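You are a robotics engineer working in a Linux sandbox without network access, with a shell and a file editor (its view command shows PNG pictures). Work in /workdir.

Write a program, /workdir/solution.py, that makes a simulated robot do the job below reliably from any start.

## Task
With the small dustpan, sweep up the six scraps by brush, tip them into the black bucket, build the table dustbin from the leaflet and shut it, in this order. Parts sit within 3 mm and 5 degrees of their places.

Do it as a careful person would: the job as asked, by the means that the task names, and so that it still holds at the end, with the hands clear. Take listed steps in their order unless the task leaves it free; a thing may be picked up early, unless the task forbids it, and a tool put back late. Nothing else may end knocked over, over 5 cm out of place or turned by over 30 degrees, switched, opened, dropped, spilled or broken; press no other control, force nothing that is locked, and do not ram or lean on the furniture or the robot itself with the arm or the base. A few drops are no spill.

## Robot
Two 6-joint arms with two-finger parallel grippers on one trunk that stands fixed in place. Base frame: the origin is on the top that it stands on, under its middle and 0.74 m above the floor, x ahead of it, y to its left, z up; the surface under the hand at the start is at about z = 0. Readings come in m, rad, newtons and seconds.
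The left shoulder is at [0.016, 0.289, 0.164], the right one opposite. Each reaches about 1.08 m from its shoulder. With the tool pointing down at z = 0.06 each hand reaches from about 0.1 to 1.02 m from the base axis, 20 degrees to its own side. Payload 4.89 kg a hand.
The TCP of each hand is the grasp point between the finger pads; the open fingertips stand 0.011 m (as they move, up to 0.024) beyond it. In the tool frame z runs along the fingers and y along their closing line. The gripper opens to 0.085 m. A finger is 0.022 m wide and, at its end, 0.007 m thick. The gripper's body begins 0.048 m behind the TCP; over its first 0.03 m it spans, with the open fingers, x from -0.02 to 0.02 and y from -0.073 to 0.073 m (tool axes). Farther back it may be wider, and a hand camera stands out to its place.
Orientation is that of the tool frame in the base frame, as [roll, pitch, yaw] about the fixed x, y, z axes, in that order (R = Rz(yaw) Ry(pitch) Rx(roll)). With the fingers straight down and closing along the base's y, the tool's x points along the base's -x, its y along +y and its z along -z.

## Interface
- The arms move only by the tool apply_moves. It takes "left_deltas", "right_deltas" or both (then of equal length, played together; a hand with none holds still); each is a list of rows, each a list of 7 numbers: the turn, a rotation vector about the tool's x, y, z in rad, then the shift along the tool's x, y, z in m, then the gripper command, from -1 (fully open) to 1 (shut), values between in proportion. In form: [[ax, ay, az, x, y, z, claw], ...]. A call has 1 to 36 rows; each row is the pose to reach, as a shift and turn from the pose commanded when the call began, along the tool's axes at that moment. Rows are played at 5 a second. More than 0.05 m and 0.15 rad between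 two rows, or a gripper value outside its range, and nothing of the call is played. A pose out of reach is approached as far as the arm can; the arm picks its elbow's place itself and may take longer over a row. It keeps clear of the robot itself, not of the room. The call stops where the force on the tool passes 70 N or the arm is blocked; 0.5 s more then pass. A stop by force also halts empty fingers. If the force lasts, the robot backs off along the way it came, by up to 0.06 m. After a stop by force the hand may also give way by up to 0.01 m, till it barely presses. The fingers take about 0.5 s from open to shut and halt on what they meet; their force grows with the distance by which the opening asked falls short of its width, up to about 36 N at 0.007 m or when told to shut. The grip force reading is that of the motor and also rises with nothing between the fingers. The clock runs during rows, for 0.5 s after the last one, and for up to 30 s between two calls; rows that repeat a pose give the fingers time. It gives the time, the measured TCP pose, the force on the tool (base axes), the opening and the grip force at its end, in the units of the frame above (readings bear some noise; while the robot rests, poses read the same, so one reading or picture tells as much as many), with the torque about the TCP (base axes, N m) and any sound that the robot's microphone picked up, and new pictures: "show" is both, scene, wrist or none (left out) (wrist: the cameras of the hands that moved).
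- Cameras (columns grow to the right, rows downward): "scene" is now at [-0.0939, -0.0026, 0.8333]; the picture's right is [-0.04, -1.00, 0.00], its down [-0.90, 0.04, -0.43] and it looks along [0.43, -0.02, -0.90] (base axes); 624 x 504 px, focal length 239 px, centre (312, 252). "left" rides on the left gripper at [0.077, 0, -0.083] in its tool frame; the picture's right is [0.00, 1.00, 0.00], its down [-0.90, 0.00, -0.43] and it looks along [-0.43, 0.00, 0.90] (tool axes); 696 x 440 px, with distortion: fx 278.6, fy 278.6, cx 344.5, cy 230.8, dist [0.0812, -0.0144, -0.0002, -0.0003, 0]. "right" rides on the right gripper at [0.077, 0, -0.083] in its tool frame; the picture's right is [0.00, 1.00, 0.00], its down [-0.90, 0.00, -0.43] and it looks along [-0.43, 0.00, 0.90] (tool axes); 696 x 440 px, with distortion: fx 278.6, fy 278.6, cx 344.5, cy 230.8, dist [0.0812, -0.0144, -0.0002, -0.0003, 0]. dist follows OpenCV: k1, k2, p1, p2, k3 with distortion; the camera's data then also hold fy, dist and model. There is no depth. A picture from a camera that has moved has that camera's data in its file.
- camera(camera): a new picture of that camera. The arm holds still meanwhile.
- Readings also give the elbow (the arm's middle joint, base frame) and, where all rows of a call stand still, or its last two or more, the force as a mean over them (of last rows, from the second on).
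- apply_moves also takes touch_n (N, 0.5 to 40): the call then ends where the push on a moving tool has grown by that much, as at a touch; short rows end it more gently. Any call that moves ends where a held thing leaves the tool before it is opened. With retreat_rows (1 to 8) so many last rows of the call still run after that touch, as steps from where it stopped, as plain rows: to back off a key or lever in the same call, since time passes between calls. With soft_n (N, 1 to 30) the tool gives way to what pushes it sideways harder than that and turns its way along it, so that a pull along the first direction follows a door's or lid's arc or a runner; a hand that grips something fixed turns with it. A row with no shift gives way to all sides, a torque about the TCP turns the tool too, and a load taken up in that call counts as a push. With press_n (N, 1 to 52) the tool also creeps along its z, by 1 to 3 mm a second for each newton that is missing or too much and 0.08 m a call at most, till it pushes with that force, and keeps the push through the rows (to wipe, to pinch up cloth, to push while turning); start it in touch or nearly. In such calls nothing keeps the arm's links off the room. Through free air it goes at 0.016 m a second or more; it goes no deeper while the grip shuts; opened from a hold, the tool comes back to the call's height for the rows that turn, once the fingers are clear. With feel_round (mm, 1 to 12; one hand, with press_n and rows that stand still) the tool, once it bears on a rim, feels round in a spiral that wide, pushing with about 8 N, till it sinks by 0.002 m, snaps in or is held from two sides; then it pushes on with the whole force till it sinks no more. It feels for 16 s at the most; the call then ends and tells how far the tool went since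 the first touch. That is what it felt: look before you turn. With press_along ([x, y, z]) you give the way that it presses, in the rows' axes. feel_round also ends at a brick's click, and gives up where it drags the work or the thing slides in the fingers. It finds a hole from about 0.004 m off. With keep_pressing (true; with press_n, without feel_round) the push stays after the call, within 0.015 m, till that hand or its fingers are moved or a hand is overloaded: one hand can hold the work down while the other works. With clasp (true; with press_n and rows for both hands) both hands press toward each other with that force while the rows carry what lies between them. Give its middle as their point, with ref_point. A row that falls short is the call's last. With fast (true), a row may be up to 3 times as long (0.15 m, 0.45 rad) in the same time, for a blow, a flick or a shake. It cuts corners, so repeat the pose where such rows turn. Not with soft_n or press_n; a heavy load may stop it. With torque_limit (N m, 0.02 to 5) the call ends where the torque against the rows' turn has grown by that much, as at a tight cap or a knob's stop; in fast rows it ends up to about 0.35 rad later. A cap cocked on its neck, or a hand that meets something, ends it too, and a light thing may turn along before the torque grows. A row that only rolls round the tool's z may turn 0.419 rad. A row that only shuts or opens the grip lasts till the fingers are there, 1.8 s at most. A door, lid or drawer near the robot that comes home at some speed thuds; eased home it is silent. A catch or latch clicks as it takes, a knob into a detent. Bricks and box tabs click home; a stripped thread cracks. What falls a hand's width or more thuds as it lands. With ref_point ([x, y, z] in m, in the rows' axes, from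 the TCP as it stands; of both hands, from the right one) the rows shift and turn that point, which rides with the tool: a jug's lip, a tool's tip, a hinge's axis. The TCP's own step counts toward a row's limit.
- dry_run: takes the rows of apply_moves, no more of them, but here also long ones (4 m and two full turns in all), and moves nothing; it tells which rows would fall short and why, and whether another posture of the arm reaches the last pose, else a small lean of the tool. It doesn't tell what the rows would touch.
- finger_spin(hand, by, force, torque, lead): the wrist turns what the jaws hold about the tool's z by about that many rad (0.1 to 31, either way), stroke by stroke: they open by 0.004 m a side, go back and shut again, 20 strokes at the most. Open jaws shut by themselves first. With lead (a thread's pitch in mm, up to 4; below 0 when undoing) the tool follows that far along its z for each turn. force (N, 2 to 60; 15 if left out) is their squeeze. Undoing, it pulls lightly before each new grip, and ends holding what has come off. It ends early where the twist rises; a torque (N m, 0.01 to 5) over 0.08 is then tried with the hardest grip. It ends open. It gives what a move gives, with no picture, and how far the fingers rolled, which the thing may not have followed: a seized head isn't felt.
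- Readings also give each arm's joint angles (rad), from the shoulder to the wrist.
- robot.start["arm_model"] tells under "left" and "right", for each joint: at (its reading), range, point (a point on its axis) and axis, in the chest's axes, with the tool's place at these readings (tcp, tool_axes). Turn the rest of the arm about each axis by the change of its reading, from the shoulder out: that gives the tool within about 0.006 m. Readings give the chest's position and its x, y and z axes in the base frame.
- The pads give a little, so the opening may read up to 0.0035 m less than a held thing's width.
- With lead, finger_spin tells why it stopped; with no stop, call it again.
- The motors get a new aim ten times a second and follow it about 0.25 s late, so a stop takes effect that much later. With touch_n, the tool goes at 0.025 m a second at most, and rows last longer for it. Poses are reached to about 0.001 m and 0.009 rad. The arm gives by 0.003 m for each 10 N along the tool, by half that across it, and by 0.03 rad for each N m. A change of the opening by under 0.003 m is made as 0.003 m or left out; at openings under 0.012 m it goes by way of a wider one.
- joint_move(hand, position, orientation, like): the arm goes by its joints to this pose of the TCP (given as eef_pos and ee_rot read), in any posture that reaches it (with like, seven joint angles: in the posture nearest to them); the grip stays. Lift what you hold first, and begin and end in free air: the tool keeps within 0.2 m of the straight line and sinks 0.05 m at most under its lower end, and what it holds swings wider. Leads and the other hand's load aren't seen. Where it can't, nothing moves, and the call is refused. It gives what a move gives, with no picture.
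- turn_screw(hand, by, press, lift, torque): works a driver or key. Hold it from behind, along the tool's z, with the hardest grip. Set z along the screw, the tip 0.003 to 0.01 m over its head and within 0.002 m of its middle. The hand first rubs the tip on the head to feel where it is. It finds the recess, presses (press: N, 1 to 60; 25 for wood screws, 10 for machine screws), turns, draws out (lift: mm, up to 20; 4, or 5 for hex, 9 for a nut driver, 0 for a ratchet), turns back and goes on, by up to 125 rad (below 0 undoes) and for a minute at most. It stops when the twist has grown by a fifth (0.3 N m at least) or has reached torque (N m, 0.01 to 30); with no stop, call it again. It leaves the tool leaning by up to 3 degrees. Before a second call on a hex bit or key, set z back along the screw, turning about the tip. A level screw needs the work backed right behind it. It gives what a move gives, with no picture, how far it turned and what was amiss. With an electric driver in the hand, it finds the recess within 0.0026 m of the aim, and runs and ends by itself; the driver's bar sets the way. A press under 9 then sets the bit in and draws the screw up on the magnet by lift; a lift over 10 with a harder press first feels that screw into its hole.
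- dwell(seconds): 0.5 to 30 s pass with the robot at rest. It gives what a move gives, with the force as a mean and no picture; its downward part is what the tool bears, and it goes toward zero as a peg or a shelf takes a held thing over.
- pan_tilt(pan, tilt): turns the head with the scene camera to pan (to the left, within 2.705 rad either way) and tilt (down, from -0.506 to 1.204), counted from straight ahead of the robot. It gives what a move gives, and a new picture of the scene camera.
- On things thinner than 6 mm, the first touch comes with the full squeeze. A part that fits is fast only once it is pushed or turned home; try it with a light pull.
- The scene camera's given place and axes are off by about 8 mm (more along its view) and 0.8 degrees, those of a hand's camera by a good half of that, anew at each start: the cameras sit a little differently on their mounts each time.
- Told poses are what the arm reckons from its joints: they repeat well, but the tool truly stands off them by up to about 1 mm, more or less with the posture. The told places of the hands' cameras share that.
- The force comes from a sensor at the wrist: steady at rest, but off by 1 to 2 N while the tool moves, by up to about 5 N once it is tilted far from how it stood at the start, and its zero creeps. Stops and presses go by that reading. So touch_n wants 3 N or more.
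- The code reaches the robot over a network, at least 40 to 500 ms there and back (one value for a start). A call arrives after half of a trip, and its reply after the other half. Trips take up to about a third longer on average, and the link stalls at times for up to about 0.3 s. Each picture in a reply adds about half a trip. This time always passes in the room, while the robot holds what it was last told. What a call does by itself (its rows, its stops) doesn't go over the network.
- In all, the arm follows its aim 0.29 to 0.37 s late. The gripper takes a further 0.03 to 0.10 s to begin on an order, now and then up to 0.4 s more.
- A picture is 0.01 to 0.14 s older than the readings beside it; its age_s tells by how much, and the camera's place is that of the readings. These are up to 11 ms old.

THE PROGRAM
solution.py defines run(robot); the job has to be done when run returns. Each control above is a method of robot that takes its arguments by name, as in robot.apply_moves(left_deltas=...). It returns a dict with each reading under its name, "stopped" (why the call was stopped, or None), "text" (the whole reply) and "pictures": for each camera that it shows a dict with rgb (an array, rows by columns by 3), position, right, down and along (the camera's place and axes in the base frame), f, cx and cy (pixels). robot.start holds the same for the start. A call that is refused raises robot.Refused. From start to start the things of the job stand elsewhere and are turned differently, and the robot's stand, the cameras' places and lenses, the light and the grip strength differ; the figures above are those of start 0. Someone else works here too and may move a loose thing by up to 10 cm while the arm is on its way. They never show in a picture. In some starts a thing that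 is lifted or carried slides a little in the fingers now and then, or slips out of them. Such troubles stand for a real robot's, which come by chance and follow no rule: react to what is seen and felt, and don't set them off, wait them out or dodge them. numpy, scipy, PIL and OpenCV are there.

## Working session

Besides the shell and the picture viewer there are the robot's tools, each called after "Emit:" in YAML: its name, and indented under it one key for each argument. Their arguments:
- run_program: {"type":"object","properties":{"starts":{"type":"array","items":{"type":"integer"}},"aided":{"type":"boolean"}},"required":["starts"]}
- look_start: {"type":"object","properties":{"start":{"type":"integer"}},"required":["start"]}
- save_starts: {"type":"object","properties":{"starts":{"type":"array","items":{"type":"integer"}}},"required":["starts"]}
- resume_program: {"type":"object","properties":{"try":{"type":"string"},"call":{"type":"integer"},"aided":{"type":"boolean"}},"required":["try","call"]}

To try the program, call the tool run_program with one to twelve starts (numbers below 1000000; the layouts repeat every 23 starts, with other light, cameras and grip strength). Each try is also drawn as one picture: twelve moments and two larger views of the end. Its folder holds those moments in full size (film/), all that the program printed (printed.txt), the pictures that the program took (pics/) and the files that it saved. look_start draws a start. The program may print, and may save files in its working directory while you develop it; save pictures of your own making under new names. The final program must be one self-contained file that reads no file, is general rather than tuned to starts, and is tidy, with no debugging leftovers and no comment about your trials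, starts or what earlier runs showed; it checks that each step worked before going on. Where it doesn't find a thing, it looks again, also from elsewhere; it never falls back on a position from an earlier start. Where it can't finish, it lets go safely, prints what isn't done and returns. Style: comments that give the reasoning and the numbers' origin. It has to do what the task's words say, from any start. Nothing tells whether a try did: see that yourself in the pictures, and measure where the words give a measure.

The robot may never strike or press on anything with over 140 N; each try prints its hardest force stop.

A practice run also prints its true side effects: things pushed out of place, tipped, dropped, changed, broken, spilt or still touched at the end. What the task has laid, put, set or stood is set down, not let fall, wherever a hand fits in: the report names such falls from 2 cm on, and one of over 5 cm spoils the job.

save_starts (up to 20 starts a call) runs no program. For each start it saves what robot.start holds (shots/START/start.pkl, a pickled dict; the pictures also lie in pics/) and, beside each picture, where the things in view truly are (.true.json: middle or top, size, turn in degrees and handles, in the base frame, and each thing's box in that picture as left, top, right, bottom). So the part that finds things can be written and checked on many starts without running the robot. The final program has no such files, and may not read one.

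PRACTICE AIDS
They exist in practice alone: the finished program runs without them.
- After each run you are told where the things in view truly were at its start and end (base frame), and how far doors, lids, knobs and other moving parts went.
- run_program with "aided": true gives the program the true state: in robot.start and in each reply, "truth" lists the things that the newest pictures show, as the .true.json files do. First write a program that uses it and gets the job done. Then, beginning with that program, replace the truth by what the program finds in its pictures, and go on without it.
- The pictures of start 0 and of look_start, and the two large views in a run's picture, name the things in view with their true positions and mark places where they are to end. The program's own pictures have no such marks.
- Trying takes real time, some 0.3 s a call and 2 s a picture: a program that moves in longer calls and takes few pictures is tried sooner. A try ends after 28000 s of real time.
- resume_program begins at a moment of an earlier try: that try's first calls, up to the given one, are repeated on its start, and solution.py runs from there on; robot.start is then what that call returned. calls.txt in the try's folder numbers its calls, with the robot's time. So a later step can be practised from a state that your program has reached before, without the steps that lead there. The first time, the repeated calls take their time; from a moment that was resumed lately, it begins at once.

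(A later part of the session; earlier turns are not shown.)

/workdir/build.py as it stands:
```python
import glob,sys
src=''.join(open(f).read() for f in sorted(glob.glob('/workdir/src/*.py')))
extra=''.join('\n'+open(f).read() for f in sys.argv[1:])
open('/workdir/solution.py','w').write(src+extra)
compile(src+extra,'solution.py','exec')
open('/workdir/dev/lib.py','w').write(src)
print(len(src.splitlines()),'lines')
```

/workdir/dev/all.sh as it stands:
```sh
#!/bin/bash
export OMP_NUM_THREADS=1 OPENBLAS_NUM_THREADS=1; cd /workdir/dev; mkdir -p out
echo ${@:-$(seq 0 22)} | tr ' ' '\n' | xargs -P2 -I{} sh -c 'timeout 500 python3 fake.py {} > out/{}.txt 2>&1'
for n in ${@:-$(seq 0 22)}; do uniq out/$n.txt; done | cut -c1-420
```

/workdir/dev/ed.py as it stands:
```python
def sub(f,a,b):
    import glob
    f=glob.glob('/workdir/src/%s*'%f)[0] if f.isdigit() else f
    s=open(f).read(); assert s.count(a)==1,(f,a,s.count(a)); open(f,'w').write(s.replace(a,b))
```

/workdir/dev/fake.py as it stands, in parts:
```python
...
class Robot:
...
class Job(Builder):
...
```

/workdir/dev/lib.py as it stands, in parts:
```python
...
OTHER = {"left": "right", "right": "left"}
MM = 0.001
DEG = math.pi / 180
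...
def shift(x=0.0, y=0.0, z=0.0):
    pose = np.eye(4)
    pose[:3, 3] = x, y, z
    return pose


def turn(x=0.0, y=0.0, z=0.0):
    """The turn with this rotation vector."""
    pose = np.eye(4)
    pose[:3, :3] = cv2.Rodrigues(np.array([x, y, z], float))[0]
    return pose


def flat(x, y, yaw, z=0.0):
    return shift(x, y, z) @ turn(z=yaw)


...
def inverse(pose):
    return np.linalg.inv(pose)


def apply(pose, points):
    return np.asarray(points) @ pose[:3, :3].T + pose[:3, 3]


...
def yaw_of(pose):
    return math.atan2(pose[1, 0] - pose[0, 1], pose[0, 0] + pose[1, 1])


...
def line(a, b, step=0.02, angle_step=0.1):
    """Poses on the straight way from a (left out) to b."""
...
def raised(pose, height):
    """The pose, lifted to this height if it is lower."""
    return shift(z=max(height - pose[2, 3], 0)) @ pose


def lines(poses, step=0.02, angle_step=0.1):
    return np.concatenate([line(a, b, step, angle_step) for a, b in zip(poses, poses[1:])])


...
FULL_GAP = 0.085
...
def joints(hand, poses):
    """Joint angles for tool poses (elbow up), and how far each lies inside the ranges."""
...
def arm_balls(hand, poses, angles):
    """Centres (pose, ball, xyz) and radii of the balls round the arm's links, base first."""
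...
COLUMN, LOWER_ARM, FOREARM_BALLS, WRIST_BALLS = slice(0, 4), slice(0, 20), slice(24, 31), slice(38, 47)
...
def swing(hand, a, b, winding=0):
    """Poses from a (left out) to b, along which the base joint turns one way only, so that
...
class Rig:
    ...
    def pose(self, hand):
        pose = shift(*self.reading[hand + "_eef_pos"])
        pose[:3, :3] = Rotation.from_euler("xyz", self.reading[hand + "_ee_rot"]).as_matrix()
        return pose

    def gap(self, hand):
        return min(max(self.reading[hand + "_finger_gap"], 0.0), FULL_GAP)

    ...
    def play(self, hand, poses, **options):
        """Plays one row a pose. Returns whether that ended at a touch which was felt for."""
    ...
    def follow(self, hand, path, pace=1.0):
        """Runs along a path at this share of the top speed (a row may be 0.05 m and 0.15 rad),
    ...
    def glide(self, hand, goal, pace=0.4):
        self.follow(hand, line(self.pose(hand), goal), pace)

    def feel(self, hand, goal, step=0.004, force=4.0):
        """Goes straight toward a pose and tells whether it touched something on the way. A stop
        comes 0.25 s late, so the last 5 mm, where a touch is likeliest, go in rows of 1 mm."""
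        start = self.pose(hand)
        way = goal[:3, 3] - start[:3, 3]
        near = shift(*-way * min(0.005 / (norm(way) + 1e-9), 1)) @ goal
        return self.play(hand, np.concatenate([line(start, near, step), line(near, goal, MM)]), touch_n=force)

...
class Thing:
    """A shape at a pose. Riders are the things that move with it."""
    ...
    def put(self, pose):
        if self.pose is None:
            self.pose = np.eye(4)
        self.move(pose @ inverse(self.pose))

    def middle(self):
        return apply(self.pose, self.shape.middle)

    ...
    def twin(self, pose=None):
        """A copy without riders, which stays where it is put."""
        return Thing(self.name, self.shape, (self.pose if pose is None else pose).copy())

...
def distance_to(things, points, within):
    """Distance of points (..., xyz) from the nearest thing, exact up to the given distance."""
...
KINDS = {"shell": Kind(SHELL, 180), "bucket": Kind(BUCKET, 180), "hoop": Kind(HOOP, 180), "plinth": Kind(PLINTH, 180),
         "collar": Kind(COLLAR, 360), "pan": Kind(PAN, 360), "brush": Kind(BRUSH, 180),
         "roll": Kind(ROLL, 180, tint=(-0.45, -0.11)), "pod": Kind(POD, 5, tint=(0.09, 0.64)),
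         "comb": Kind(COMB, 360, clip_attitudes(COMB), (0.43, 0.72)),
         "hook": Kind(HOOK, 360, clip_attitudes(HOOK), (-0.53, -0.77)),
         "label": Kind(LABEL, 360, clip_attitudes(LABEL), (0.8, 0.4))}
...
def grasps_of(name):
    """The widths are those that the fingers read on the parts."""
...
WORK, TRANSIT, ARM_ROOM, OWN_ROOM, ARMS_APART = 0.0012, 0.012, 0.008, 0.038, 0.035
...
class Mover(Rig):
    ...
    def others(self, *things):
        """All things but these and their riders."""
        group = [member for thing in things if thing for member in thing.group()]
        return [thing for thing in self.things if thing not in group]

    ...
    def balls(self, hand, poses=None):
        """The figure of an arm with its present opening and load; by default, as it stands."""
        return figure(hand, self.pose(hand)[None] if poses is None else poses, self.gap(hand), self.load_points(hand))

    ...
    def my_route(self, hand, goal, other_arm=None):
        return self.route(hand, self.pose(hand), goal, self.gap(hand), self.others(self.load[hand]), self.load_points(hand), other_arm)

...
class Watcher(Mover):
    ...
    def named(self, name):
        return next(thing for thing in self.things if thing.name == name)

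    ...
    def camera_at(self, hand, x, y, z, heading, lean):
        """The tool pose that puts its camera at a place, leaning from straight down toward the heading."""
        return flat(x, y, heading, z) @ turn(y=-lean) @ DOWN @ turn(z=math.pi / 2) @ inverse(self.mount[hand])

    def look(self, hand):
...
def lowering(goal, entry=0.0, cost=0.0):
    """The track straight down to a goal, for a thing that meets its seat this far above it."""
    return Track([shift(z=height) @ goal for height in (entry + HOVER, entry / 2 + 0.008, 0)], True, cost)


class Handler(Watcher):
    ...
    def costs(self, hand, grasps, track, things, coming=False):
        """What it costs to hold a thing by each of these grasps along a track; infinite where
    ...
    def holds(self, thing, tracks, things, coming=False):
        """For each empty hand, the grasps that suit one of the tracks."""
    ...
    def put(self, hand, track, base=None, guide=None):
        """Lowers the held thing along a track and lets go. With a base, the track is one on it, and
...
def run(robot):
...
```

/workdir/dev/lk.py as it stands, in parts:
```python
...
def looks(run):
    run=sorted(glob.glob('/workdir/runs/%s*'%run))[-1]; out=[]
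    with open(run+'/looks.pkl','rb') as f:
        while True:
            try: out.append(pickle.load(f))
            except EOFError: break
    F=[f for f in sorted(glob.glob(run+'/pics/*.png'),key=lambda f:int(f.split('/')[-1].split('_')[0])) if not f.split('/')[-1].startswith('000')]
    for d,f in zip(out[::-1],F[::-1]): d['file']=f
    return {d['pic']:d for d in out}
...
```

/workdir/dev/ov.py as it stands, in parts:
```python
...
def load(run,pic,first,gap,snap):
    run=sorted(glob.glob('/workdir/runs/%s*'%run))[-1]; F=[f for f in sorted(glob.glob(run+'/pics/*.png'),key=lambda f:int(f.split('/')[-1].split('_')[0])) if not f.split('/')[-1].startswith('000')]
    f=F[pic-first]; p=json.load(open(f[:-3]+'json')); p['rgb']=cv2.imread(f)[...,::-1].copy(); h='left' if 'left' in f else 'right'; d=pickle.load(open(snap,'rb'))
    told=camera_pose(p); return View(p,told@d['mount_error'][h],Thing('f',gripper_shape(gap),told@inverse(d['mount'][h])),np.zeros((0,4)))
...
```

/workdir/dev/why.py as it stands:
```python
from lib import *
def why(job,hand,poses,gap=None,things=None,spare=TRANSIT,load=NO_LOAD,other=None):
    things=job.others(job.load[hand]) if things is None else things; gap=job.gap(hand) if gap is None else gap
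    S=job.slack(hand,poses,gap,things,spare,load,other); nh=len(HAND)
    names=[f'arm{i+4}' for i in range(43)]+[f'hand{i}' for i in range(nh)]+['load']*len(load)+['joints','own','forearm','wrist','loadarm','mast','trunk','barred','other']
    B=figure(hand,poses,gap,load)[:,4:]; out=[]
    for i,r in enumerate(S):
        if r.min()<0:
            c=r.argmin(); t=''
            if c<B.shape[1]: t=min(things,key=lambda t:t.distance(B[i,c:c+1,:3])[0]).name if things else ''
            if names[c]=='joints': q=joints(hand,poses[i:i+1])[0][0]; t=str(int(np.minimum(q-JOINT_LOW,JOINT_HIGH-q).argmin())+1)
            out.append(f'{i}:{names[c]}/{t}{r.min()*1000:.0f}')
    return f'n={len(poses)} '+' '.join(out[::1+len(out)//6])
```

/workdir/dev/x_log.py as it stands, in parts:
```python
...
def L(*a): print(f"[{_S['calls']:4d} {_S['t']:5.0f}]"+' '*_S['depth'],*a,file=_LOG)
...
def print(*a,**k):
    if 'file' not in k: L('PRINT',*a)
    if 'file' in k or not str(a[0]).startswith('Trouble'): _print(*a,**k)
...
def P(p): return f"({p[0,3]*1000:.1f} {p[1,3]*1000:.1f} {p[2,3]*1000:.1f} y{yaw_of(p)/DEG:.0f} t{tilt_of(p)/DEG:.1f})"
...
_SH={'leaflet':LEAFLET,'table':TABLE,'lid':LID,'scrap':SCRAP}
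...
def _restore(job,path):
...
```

```bash
cat /tmp/bash_jobs.1000/39f507348c74/stdout | cut -c1-230; cd /workdir; W=150 ./lg 046_start0 | awk -F'[][ ]+' '$2>=785 && $2<=860' | head -24
```

```text
2472 lines

0 33s calls 303  0.24 0.00 -90 ..:l0/0 hook:r15/15 comb:r12/15 label:r30/60 label:r0/0 
1 61s calls 328  0.30 0.00 -90 ..:l0/0 hook:r15/15 comb:l18/18 comb:l42/0 label:r45/45 label:r0/0 
2 34s calls 298  0.22 -0.00 -125 roll:r0/0 roll:l0/0 pod:l0/0 shell:l0/0 bucket:l3/3 hoop:l0/0 collar:l0/0 hook:r0/0 comb:r15/15 label:r30/60 label:r0/0 
3 66s calls 321  0.26 -0.04 -110 ..:l0/0 hook:l13/15 comb:r15/15 label:r0/0 label:r45/45 label:r15/15 
4 71s calls 344  0.32 0.04 -90 hoop:r0/0 ..:l0/0 hook:r60/22 hook:r38/0 comb:r15/15 label:r45/45 label:r30/60 label:r60/30 
5 44s calls 320  0.24 -0.04 -90 ..:l1/0 hook:l15/15 hook:l15/15 comb:l0/0 label:r60/30 label:l0/0 
6 Trouble: the left hand finds no way to [0.23 0.32 0.21]. Stopped: the left hand finds no way to [0.23 0.32 0.21]. 9s calls 72  0.27 0.10 -90 roll:l2/0 roll:l0/0 pod:r0/0 
7 73s calls 316  0.24 -0.10 -90 ..:l0/0 hook:r0/0 comb:l15/15 label:l0/0 label:l30/60 label:l0/0 
8 86s calls 312  0.20 -0.05 -55 roll:r0/0 roll:r0/0 pod:r0/0 shell:l0/0 bucket:l3/3 hoop:l0/0 collar:l0/0 hook:r15/15 comb:l15/15 label:r45/45 label:r30/60 label:l30/60 
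9 44s calls 313  0.20 -0.06 -110 ..:l0/0 hook:r15/15 hook:r0/0 comb:r15/15 label:r45/45 label:r0/0 
10 69s calls 324  0.20 -0.08 -90 ..:l0/0 hook:r15/15 hook:l15/15 comb:r15/15 label:r15/15 label:r45/45 label:r15/15 
11 45s calls 316  0.30 0.00 -90 ..:l0/0 hook:r3/0 comb:r15/15 label:r46/45 label:r0/0 
12 51s calls 312  0.24 -0.02 -90 ..:l0/0 hook:r15/15 comb:r13/15 label:r0/0 label:l30/60 label:r0/0 
13 51s calls 311  0.22 0.08 -90 ..:l0/0 hook:l15/15 comb:r15/15 label:r0/0 label:r45/45 label:r0/0 
14 55s calls 312  0.26 -0.02 -90 ..:l1/0 hook:r0/0 comb:r0/0 label:r0/0 label:r45/45 label:r0/0 
15 60s calls 322  0.28 0.01 -88 shell:l6/0 roll:r0/0 roll:l0/0 pod:l0/0 shell:l0/0 bucket:l3/3 hoop:l0/0 collar:l2/0 hook:r15/15 comb:r12/15 label:r0/0 label:r45/45 label:r0/0 
16 69s calls 320  0.26 -0.06 -90 comb:r0/0 ..:l0/0 hook:r0/0 comb:r15/15 label:l15/15 label:l45/45 label:l0/0 
17 Trouble: the left hand finds no way to [0.27 0.34 0.21]. Stopped: the left hand finds no way to [0.27 0.34 0.21]. 7s calls 71  0.16 0.07 -108 roll:r0/0 roll:l0/0 pod:l0/0 
18 73s calls 313  0.27 0.02 -92 roll:r0/0 roll:r0/0 pod:l0/0 shell:l0/0 bucket:l3/3 hoop:l0/0 collar:l0/0 hook:r0/0 comb:r15/15 label:r0/0 label:r60/30 label:r0/0 
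19 81s calls 338  0.20 -0.08 -70 ..:l2/0 hook:r15/15 comb:r15/15 comb:l15/15 label:l0/0 label:l45/45 label:l0/0 
20 27s calls 305  0.24 -0.10 -90 ..:l0/0 hook:r15/15 comb:r0/0 label:r30/60 label:r0/0 
21 27s calls 278  0.24 -0.04 -93 roll:r30/0 roll:l0/0 pod:r0/0 shell:l0/0 bucket:l3/3 hoop:l0/0 collar:l2/0 hook:r15/15 comb:r0/0 label:r45/45 label:r0/0 
22 54s calls 318  0.30 0.00 -90 ..:l1/0 hook:l15/15 comb:l0/0 label:l0/0 label:l45/45 label:l0/0
[ 785 2022] hold brush pic150 0.54/115 0.58/115 d[-1.1 0.6 0.1] r[-0.2 -0.1 0.3] (437.0 -291.8 25.0 y-10 t0.3) | T [-1. -0. 16.] y-10.0 t1
[ 793 2039] fu pan pic152 0.55/641 d[0.6 0.5 0. ] 0.1deg (236.9 -149.8 0.0 y90 t0.0) | T [1. 0. 0.] y90.0 t0
[ 793 2039] scraps pic 152 [(0, -57)]
[ 798 2053] hold brush pic153 0.55/114 0.57/114 d[-1.2 0.9 0.1] r[-0.2 -0.4 -0.1] (350.8 -149.7 35.3 y90 t0.4) | T [ 0. -1. 17.] y90.0 t0
[ 800 2058] feel right True left [ 0.3 0.2 -4.5] F [-1. 0. 1.]
[ 804 2068] stroke True
[ 810 2082] RAISE NoWay the left hand finds no way to [ 0.4 -0.18 0.14] in travel
[ 816 2093] fu pan pic155 NOT 0.14/663 d[0. 0. 0.] 0.0deg (236.9 -149.8 0.0 y90 t0.0) | T [-69. 9. 0.] y84.0 t0
[ 816 2093] find pan
[ 828 2114] locate pan 0.53 (166.2 -149.5 0.0 y84 t0.0) | T [1. 1. 0.] y84.0 t0
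[ 828 2114] scraps pic 158 [(-9, -14)]
[ 832 2125] hold brush pic159 0.53/115 0.59/115 d[-1. 0.6 0.1] r[-0.5 -0.7 0.3] (233.0 -156.4 35.5 y83 t0.7) | T [ 1. -1. 17.] y83.0 t0
[ 834 2130] feel right True left [-0.8 -0.6 -5. ] F [-1. -0. 1.]
[ 838 2139] stroke True
[ 848 2162] fu pan pic161 NOT 0.19/624 d[-0. 0. 0.] 0.0deg (166.2 -149.5 0.0 y84 t0.0) | T [-67. 15. 0.] y79.0 t0
[ 848 2162] find pan
[ 859 2192] RAISE Trouble the left hand fell 0.227 m and 1.36 rad short in travel
[ 859 2192] TEXT ["left hand out of reach, approached as far as the arm can: row 3 (row 3: the arm would meet the robot's body; short by 0.016 m and 0
[ 859 2192] PRINT Trouble: the left hand fell 0.227 m and 1.36 rad short.
```

```bash
cd /workdir/dev && export OMP_NUM_THREADS=1 && cat > d3.py <<'E'
import sys,os; os.environ.setdefault('PART','b')
from fake import *
n=int(sys.argv[1])
_t=Job.travel
def travel(s,hand,goal,then=(),**k):
    try: return _t(s,hand,goal,then,**k)
    except NoWay:
        if sys._getframe(1).f_code.co_name=='look_at': raise
        o=OTHER[hand]; q=lambda h,p:np.round(joints(h,p[None])[0][0],2)
        print(sys._getframe(1).f_code.co_name,hand,'from',s.pose(hand)[:3,3].round(2),q(hand,s.pose(hand)),'to',goal[:3,3].round(2),q(hand,goal),'gap',s.gap(hand),'other',s.pose(o)[:3,3].round(2))
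        print('goal',why(s,hand,goal[None],spare=0),'| route',bool(s.my_route(hand,goal)))
        for z in (0.25,0.35,0.45):
            print(z,why(s,hand,swing(hand,raised(s.pose(hand),z),raised(goal,z))),'|up',why(s,hand,line(goal,raised(goal,z))))
        print([(t.name,t.middle().round(2).tolist()) for t in s.things if t.name in('shell','bucket','collar','plinth')]); sys.exit()
Job.travel=travel
r=Robot(n); lib.Builder=lambda robot:Job(robot,n); lib.run(r)
E
python3 d3.py 6; python3 d3.py 17
```

```text
pick left from [0.45 0.28 0.38] [ 0.02 -0.22  1.68  1.46  1.57 -0.32] to [0.23 0.32 0.21] [-0.23 -0.96  2.42  1.47  1.57  2.79] gap 0.067 other [0.27 0.1  0.11]
goal n=1 0:arm8/shell-2 | route False
0.25 n=59 49:joints/6-3 51:joints/6-14 53:joints/6-8 55:arm8/shell-0 57:arm8/shell-1 |up n=3 0:arm8/shell-2 1:arm8/shell-2 2:arm8/shell-2
0.35 n=59 49:joints/6-3 51:joints/6-14 53:joints/6-8 55:arm8/shell-0 57:arm8/shell-1 |up n=8 0:arm8/shell-2 2:arm8/shell-2 4:arm8/shell-2 6:arm8/shell-2
0.45 n=59 49:joints/6-3 51:joints/6-14 53:joints/6-8 55:arm8/shell-0 57:arm8/shell-1 |up n=13 0:arm8/shell-2 3:arm8/shell-2 6:arm8/shell-2 9:arm8/shell-2 12:arm8/shell-2
[('shell', [0.22, 0.27, 0.07]), ('bucket', [0.25, 0.52, 0.06]), ('plinth', [0.27, 0.1, 0.01]), ('collar', [0.51, 0.51, 0.02])]
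pick left from [0.16 0.07 0.11] [ 0.92 -0.19  2.37  2.18  1.57 -0.97] to [0.27 0.34 0.21] [-0.27 -0.83  2.4   1.57  1.57 -1.26] gap 0.035 other [ 0.36 -0.42  0.38]
goal n=1 0:arm7/shell-2 | route False
0.25 n=31 30:arm7/shell-2 |up n=3 0:arm7/shell-2 1:arm7/shell-2 2:arm7/shell-2
0.35 n=31 30:arm7/shell-2 |up n=8 0:arm7/shell-2 2:arm7/shell-2 4:arm7/shell-2 6:arm7/shell-2
0.45 n=31 30:arm7/shell-2 |up n=13 0:arm7/shell-2 3:arm7/shell-2 6:arm7/shell-2 9:arm7/shell-2 12:arm7/shell-2
[('shell', [0.22, 0.31, 0.07]), ('bucket', [0.31, 0.5, 0.06]), ('plinth', [0.16, 0.07, 0.01]), ('collar', [0.48, 0.45, 0.02])]
```

```bash
cd /workdir && export OMP_NUM_THREADS=1 && python3 - <<'E'
import sys,re; sys.path.insert(0,'dev')
from ed import sub
sub('64','def costs(self, hand, grasps, track, things, coming=False):','def costs(self, thing, hand, grasps, track, coming=False):')
sub('64','''        least, alive = np.full(len(grasps), 0.005), np.arange(len(grasps))
''','''        least, alive, things = np.full(len(grasps), 0.005), np.arange(len(grasps)), self.others(thing)
''')
sub('64','''                slack = self.slack(hand, pose @ poses[alive] @ shift(z=-back), gaps[alive], things, WORK).min(1)
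''','''                tools = pose @ poses[alive] @ shift(z=-back)
                # The low shoulder must also keep off the thing itself.
                centres, radii = arm_balls(hand, tools, joints(hand, tools)[0])
                own = distance_to([thing.twin(pose)], centres[:, LOWER_ARM], 0.09) - radii[LOWER_ARM] - 0.015
                slack = np.minimum(self.slack(hand, tools, gaps[alive], things, WORK).min(1), own.min(1))
''')
sub('64','def holds(self, thing, tracks, things, coming=False):','def holds(self, thing, tracks, coming=False):')
sub('64','self.costs(hand, grasps, track, things, coming) for','self.costs(thing, hand, grasps, track, coming) for')
sub('64','''        ways, things = [], self.others(thing)
        for hand, grasps in self.holds(thing, [lowering(thing.pose)], things, coming=True).items():
            taking = self.costs(hand, grasps, lowering(thing.pose), things, coming=True)''','''        ways = []
        for hand, grasps in self.holds(thing, [lowering(thing.pose)], coming=True).items():
            taking = self.costs(thing, hand, grasps, lowering(thing.pose), coming=True)''')
sub('64','taking + self.costs(hand, grasps, track, things)','taking + self.costs(thing, hand, grasps, track)')
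sub('64','self.costs(hand, grasps_of(thing.name), track, self.others(thing))','self.costs(thing, hand, grasps_of(thing.name), track)')
sub('64','things, found, onward = self.others(thing), [], []','found, onward = [], []')
sub('64','self.costs(hand, ends[hand], track, things, True)','self.costs(thing, hand, ends[hand], track, True)')
sub('64','self.costs(hand, starts[hand], track, things)','self.costs(thing, hand, starts[hand], track)')
sub('64','self.holds(thing, onward, things)','self.holds(thing, onward)')
sub('64','''            here, things = [lowering(thing.pose)], self.others(thing)
            starts, ends = self.holds(thing, here, things, coming=True), self.holds(thing, tracks, things)''','''            here = [lowering(thing.pose)]
            starts, ends = self.holds(thing, here, coming=True), self.holds(thing, tracks)''')
sub('64','self.holds(thing, here, self.others(thing), True)','self.holds(thing, here, True)')
sub('64','''        things, origin = self.others(thing), self.origin[hand]
''','''        origin = self.origin[hand]
''')
sub('64','self.costs(hand, [grasp], track, things)','self.costs(thing, hand, [grasp], track)')
sub('64','self.costs(hand, [self.grasp[hand]], tracks[0], self.others(tool))','self.costs(tool, hand, [self.grasp[hand]], tracks[0])')
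E
grep -n "costs(\|holds(" src/*.py | grep -v "thing, \|tool, "; python3 build.py dev/x_log.py; time PART=b dev/all.sh 6 17 2>&1 | sed 's/ rows.*site/ /; s/plinth:.*collar/../' | paste -s -d' ' | sed 's/--- /\n/g' | cut -c1-250; cat dev/e_dry.py | head -5
```

```text
2476 lines

6 59s calls 301  0.27 0.10 -90 roll:l2/0 roll:l0/0 pod:r0/0 shell:l0/0 bucket:l3/3 hoop:l0/0 collar:l0/0 hook:r15/15 comb:r15/15 label:r0/0 label:r45/45 label:r0/0 
17 29s calls 298  0.16 0.07 -108 roll:r0/0 roll:l0/0 pod:l0/0 shell:l15/15 bucket:l3/3 hoop:l0/0 collar:l0/0 hook:r15/15 comb:l15/15 label:r45/45 label:r0/0
import pickle, time
R=job.robot
job.things=[]
for hand in HANDS: job.glide(hand, raised(job.pose(hand), 0.34), 1.0)
job.travel('right', shift(0.1,-0.85,0.4)@turn(z=-1.5)@DOWN, other_stays=True)
real	0m59.080s
user	1m27.305s
sys	0m0.878s
```

```bash
cd /workdir && cat > dev/e_jam.py <<'E'
import pickle
run='/workdir/runs/046_start0'
_restore(job,run+'/snap1.pkl')
with open(run+'/looks.pkl','rb') as f:
    while True:
        d=pickle.load(f)
        if d['pic']==153: break
job.things=[Thing(n,_SH[n] if n in _SH else KINDS[n].shape,p.copy()) for n,p,_ in d['things']]
for t,(_,_,r) in zip(job.things,d['things']): t.riders=[job.things[i] for i in r]
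job.table=job.named('table'); job.missing=[]
H='right'; pan,brush=job.named('pan'),job.named('brush')
job.claw={'left':-1.0,'right':1.0}; job.load[H]=brush; job.hold[H]=job.gripped[H]=inverse(d['fingers'])@brush.pose
job.grasp[H]=grasps_of('brush')[0]; brush.put(job.pose(H)@job.hold[H])
L('brush in pan frame',P(inverse(pan.pose)@brush.pose))
flip=turn(z=math.pi*(abs(yaw_of(inverse(pan.pose)@brush.pose))>2)); x0,y0=(inverse(pan.pose)@brush.pose)[:2,3]
def T(x,y,z,lean=0,yaw=0): return pan.pose@flat(x*MM,y*MM,yaw*DEG,z*MM+dz)@shift(y=0.014*np.sign(lean)*0)@turn(x=lean*DEG)@flip@inverse(job.hold[H])
dz=0; job.glide(H,T(x0/MM,y0/MM,6),0.2)
if job.feel(H,T(x0/MM,y0/MM,-5),MM,3): dz=job.pose(H)[2,3]-T(x0/MM,y0/MM,0)[2,3]
L('dz',dz); job.glide(H,T(x0/MM,y0/MM,0.5),0.2)
def go(pts,pace=0.2): job.follow(H,lines([job.pose(H)]+[T(*p) for p in pts],0.002),pace)
def rows(pts,**k): job.play(H,[T(*p) for p in pts],**k)
def see(tag,hand='left'):
    v=job.look(hand); t=[t for t in _S['truth'] if 'dustpan' in t['name'] or 'scrap' in t['name']]
    L('SEE',tag,_S['pics'],[(x['name'][-7:],np.round(apply(inverse(pan.pose),x['centre'])*1000).tolist(),x.get('yaw'),x.get('tilt')) for x in t]); return v
def side():
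    for hd,ln,ds in [(hd,ln,ds) for ds in (0.14,0.18,0.24) for ln in (65,55,45) for hd in (-90,-100,-80,-110,-70,-120)]:
        p=apply(pan.pose,(0,-0.005,0.005)); ray=np.array([math.cos(hd*DEG)*math.sin(ln*DEG),math.sin(hd*DEG)*math.sin(ln*DEG),-math.cos(ln*DEG)])
        g=job.camera_at('left',*(p-ds*ray),hd*DEG,ln*DEG)
        if job.slack('left',g[None],FULL_GAP,job.others(brush),TRANSIT,other_arm=job.balls('right')[0]).min()>0:
            try: job.travel('left',g,other_stays=True); L('side',hd,ln,ds); return
            except NoWay: pass
exec(cfg['do'])
E
python3 - <<'E'
import json
json.dump(dict(skip=[1],cap=2000,resume=dict(exp='/workdir/dev/e_jam.py',do="side(); see('0'); go([(0,-36,.5)]); see('a'); go([(0,-26,.5)]); see('b'); go([(0,-20,.5)]); see('c'); go([(0,-10,1.6)]); see('d')")),open('/workdir/dev/cfg.json','w'))
E
(while true; do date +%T; free -m | sed -n 2p; ps aux --sort=-rss | sed -n 2,3p | awk '{print $6,$11,$12,$13}'; sleep 120; done > /workdir/dev/mem.txt 2>&1 &)
```

```text
(no output)
```

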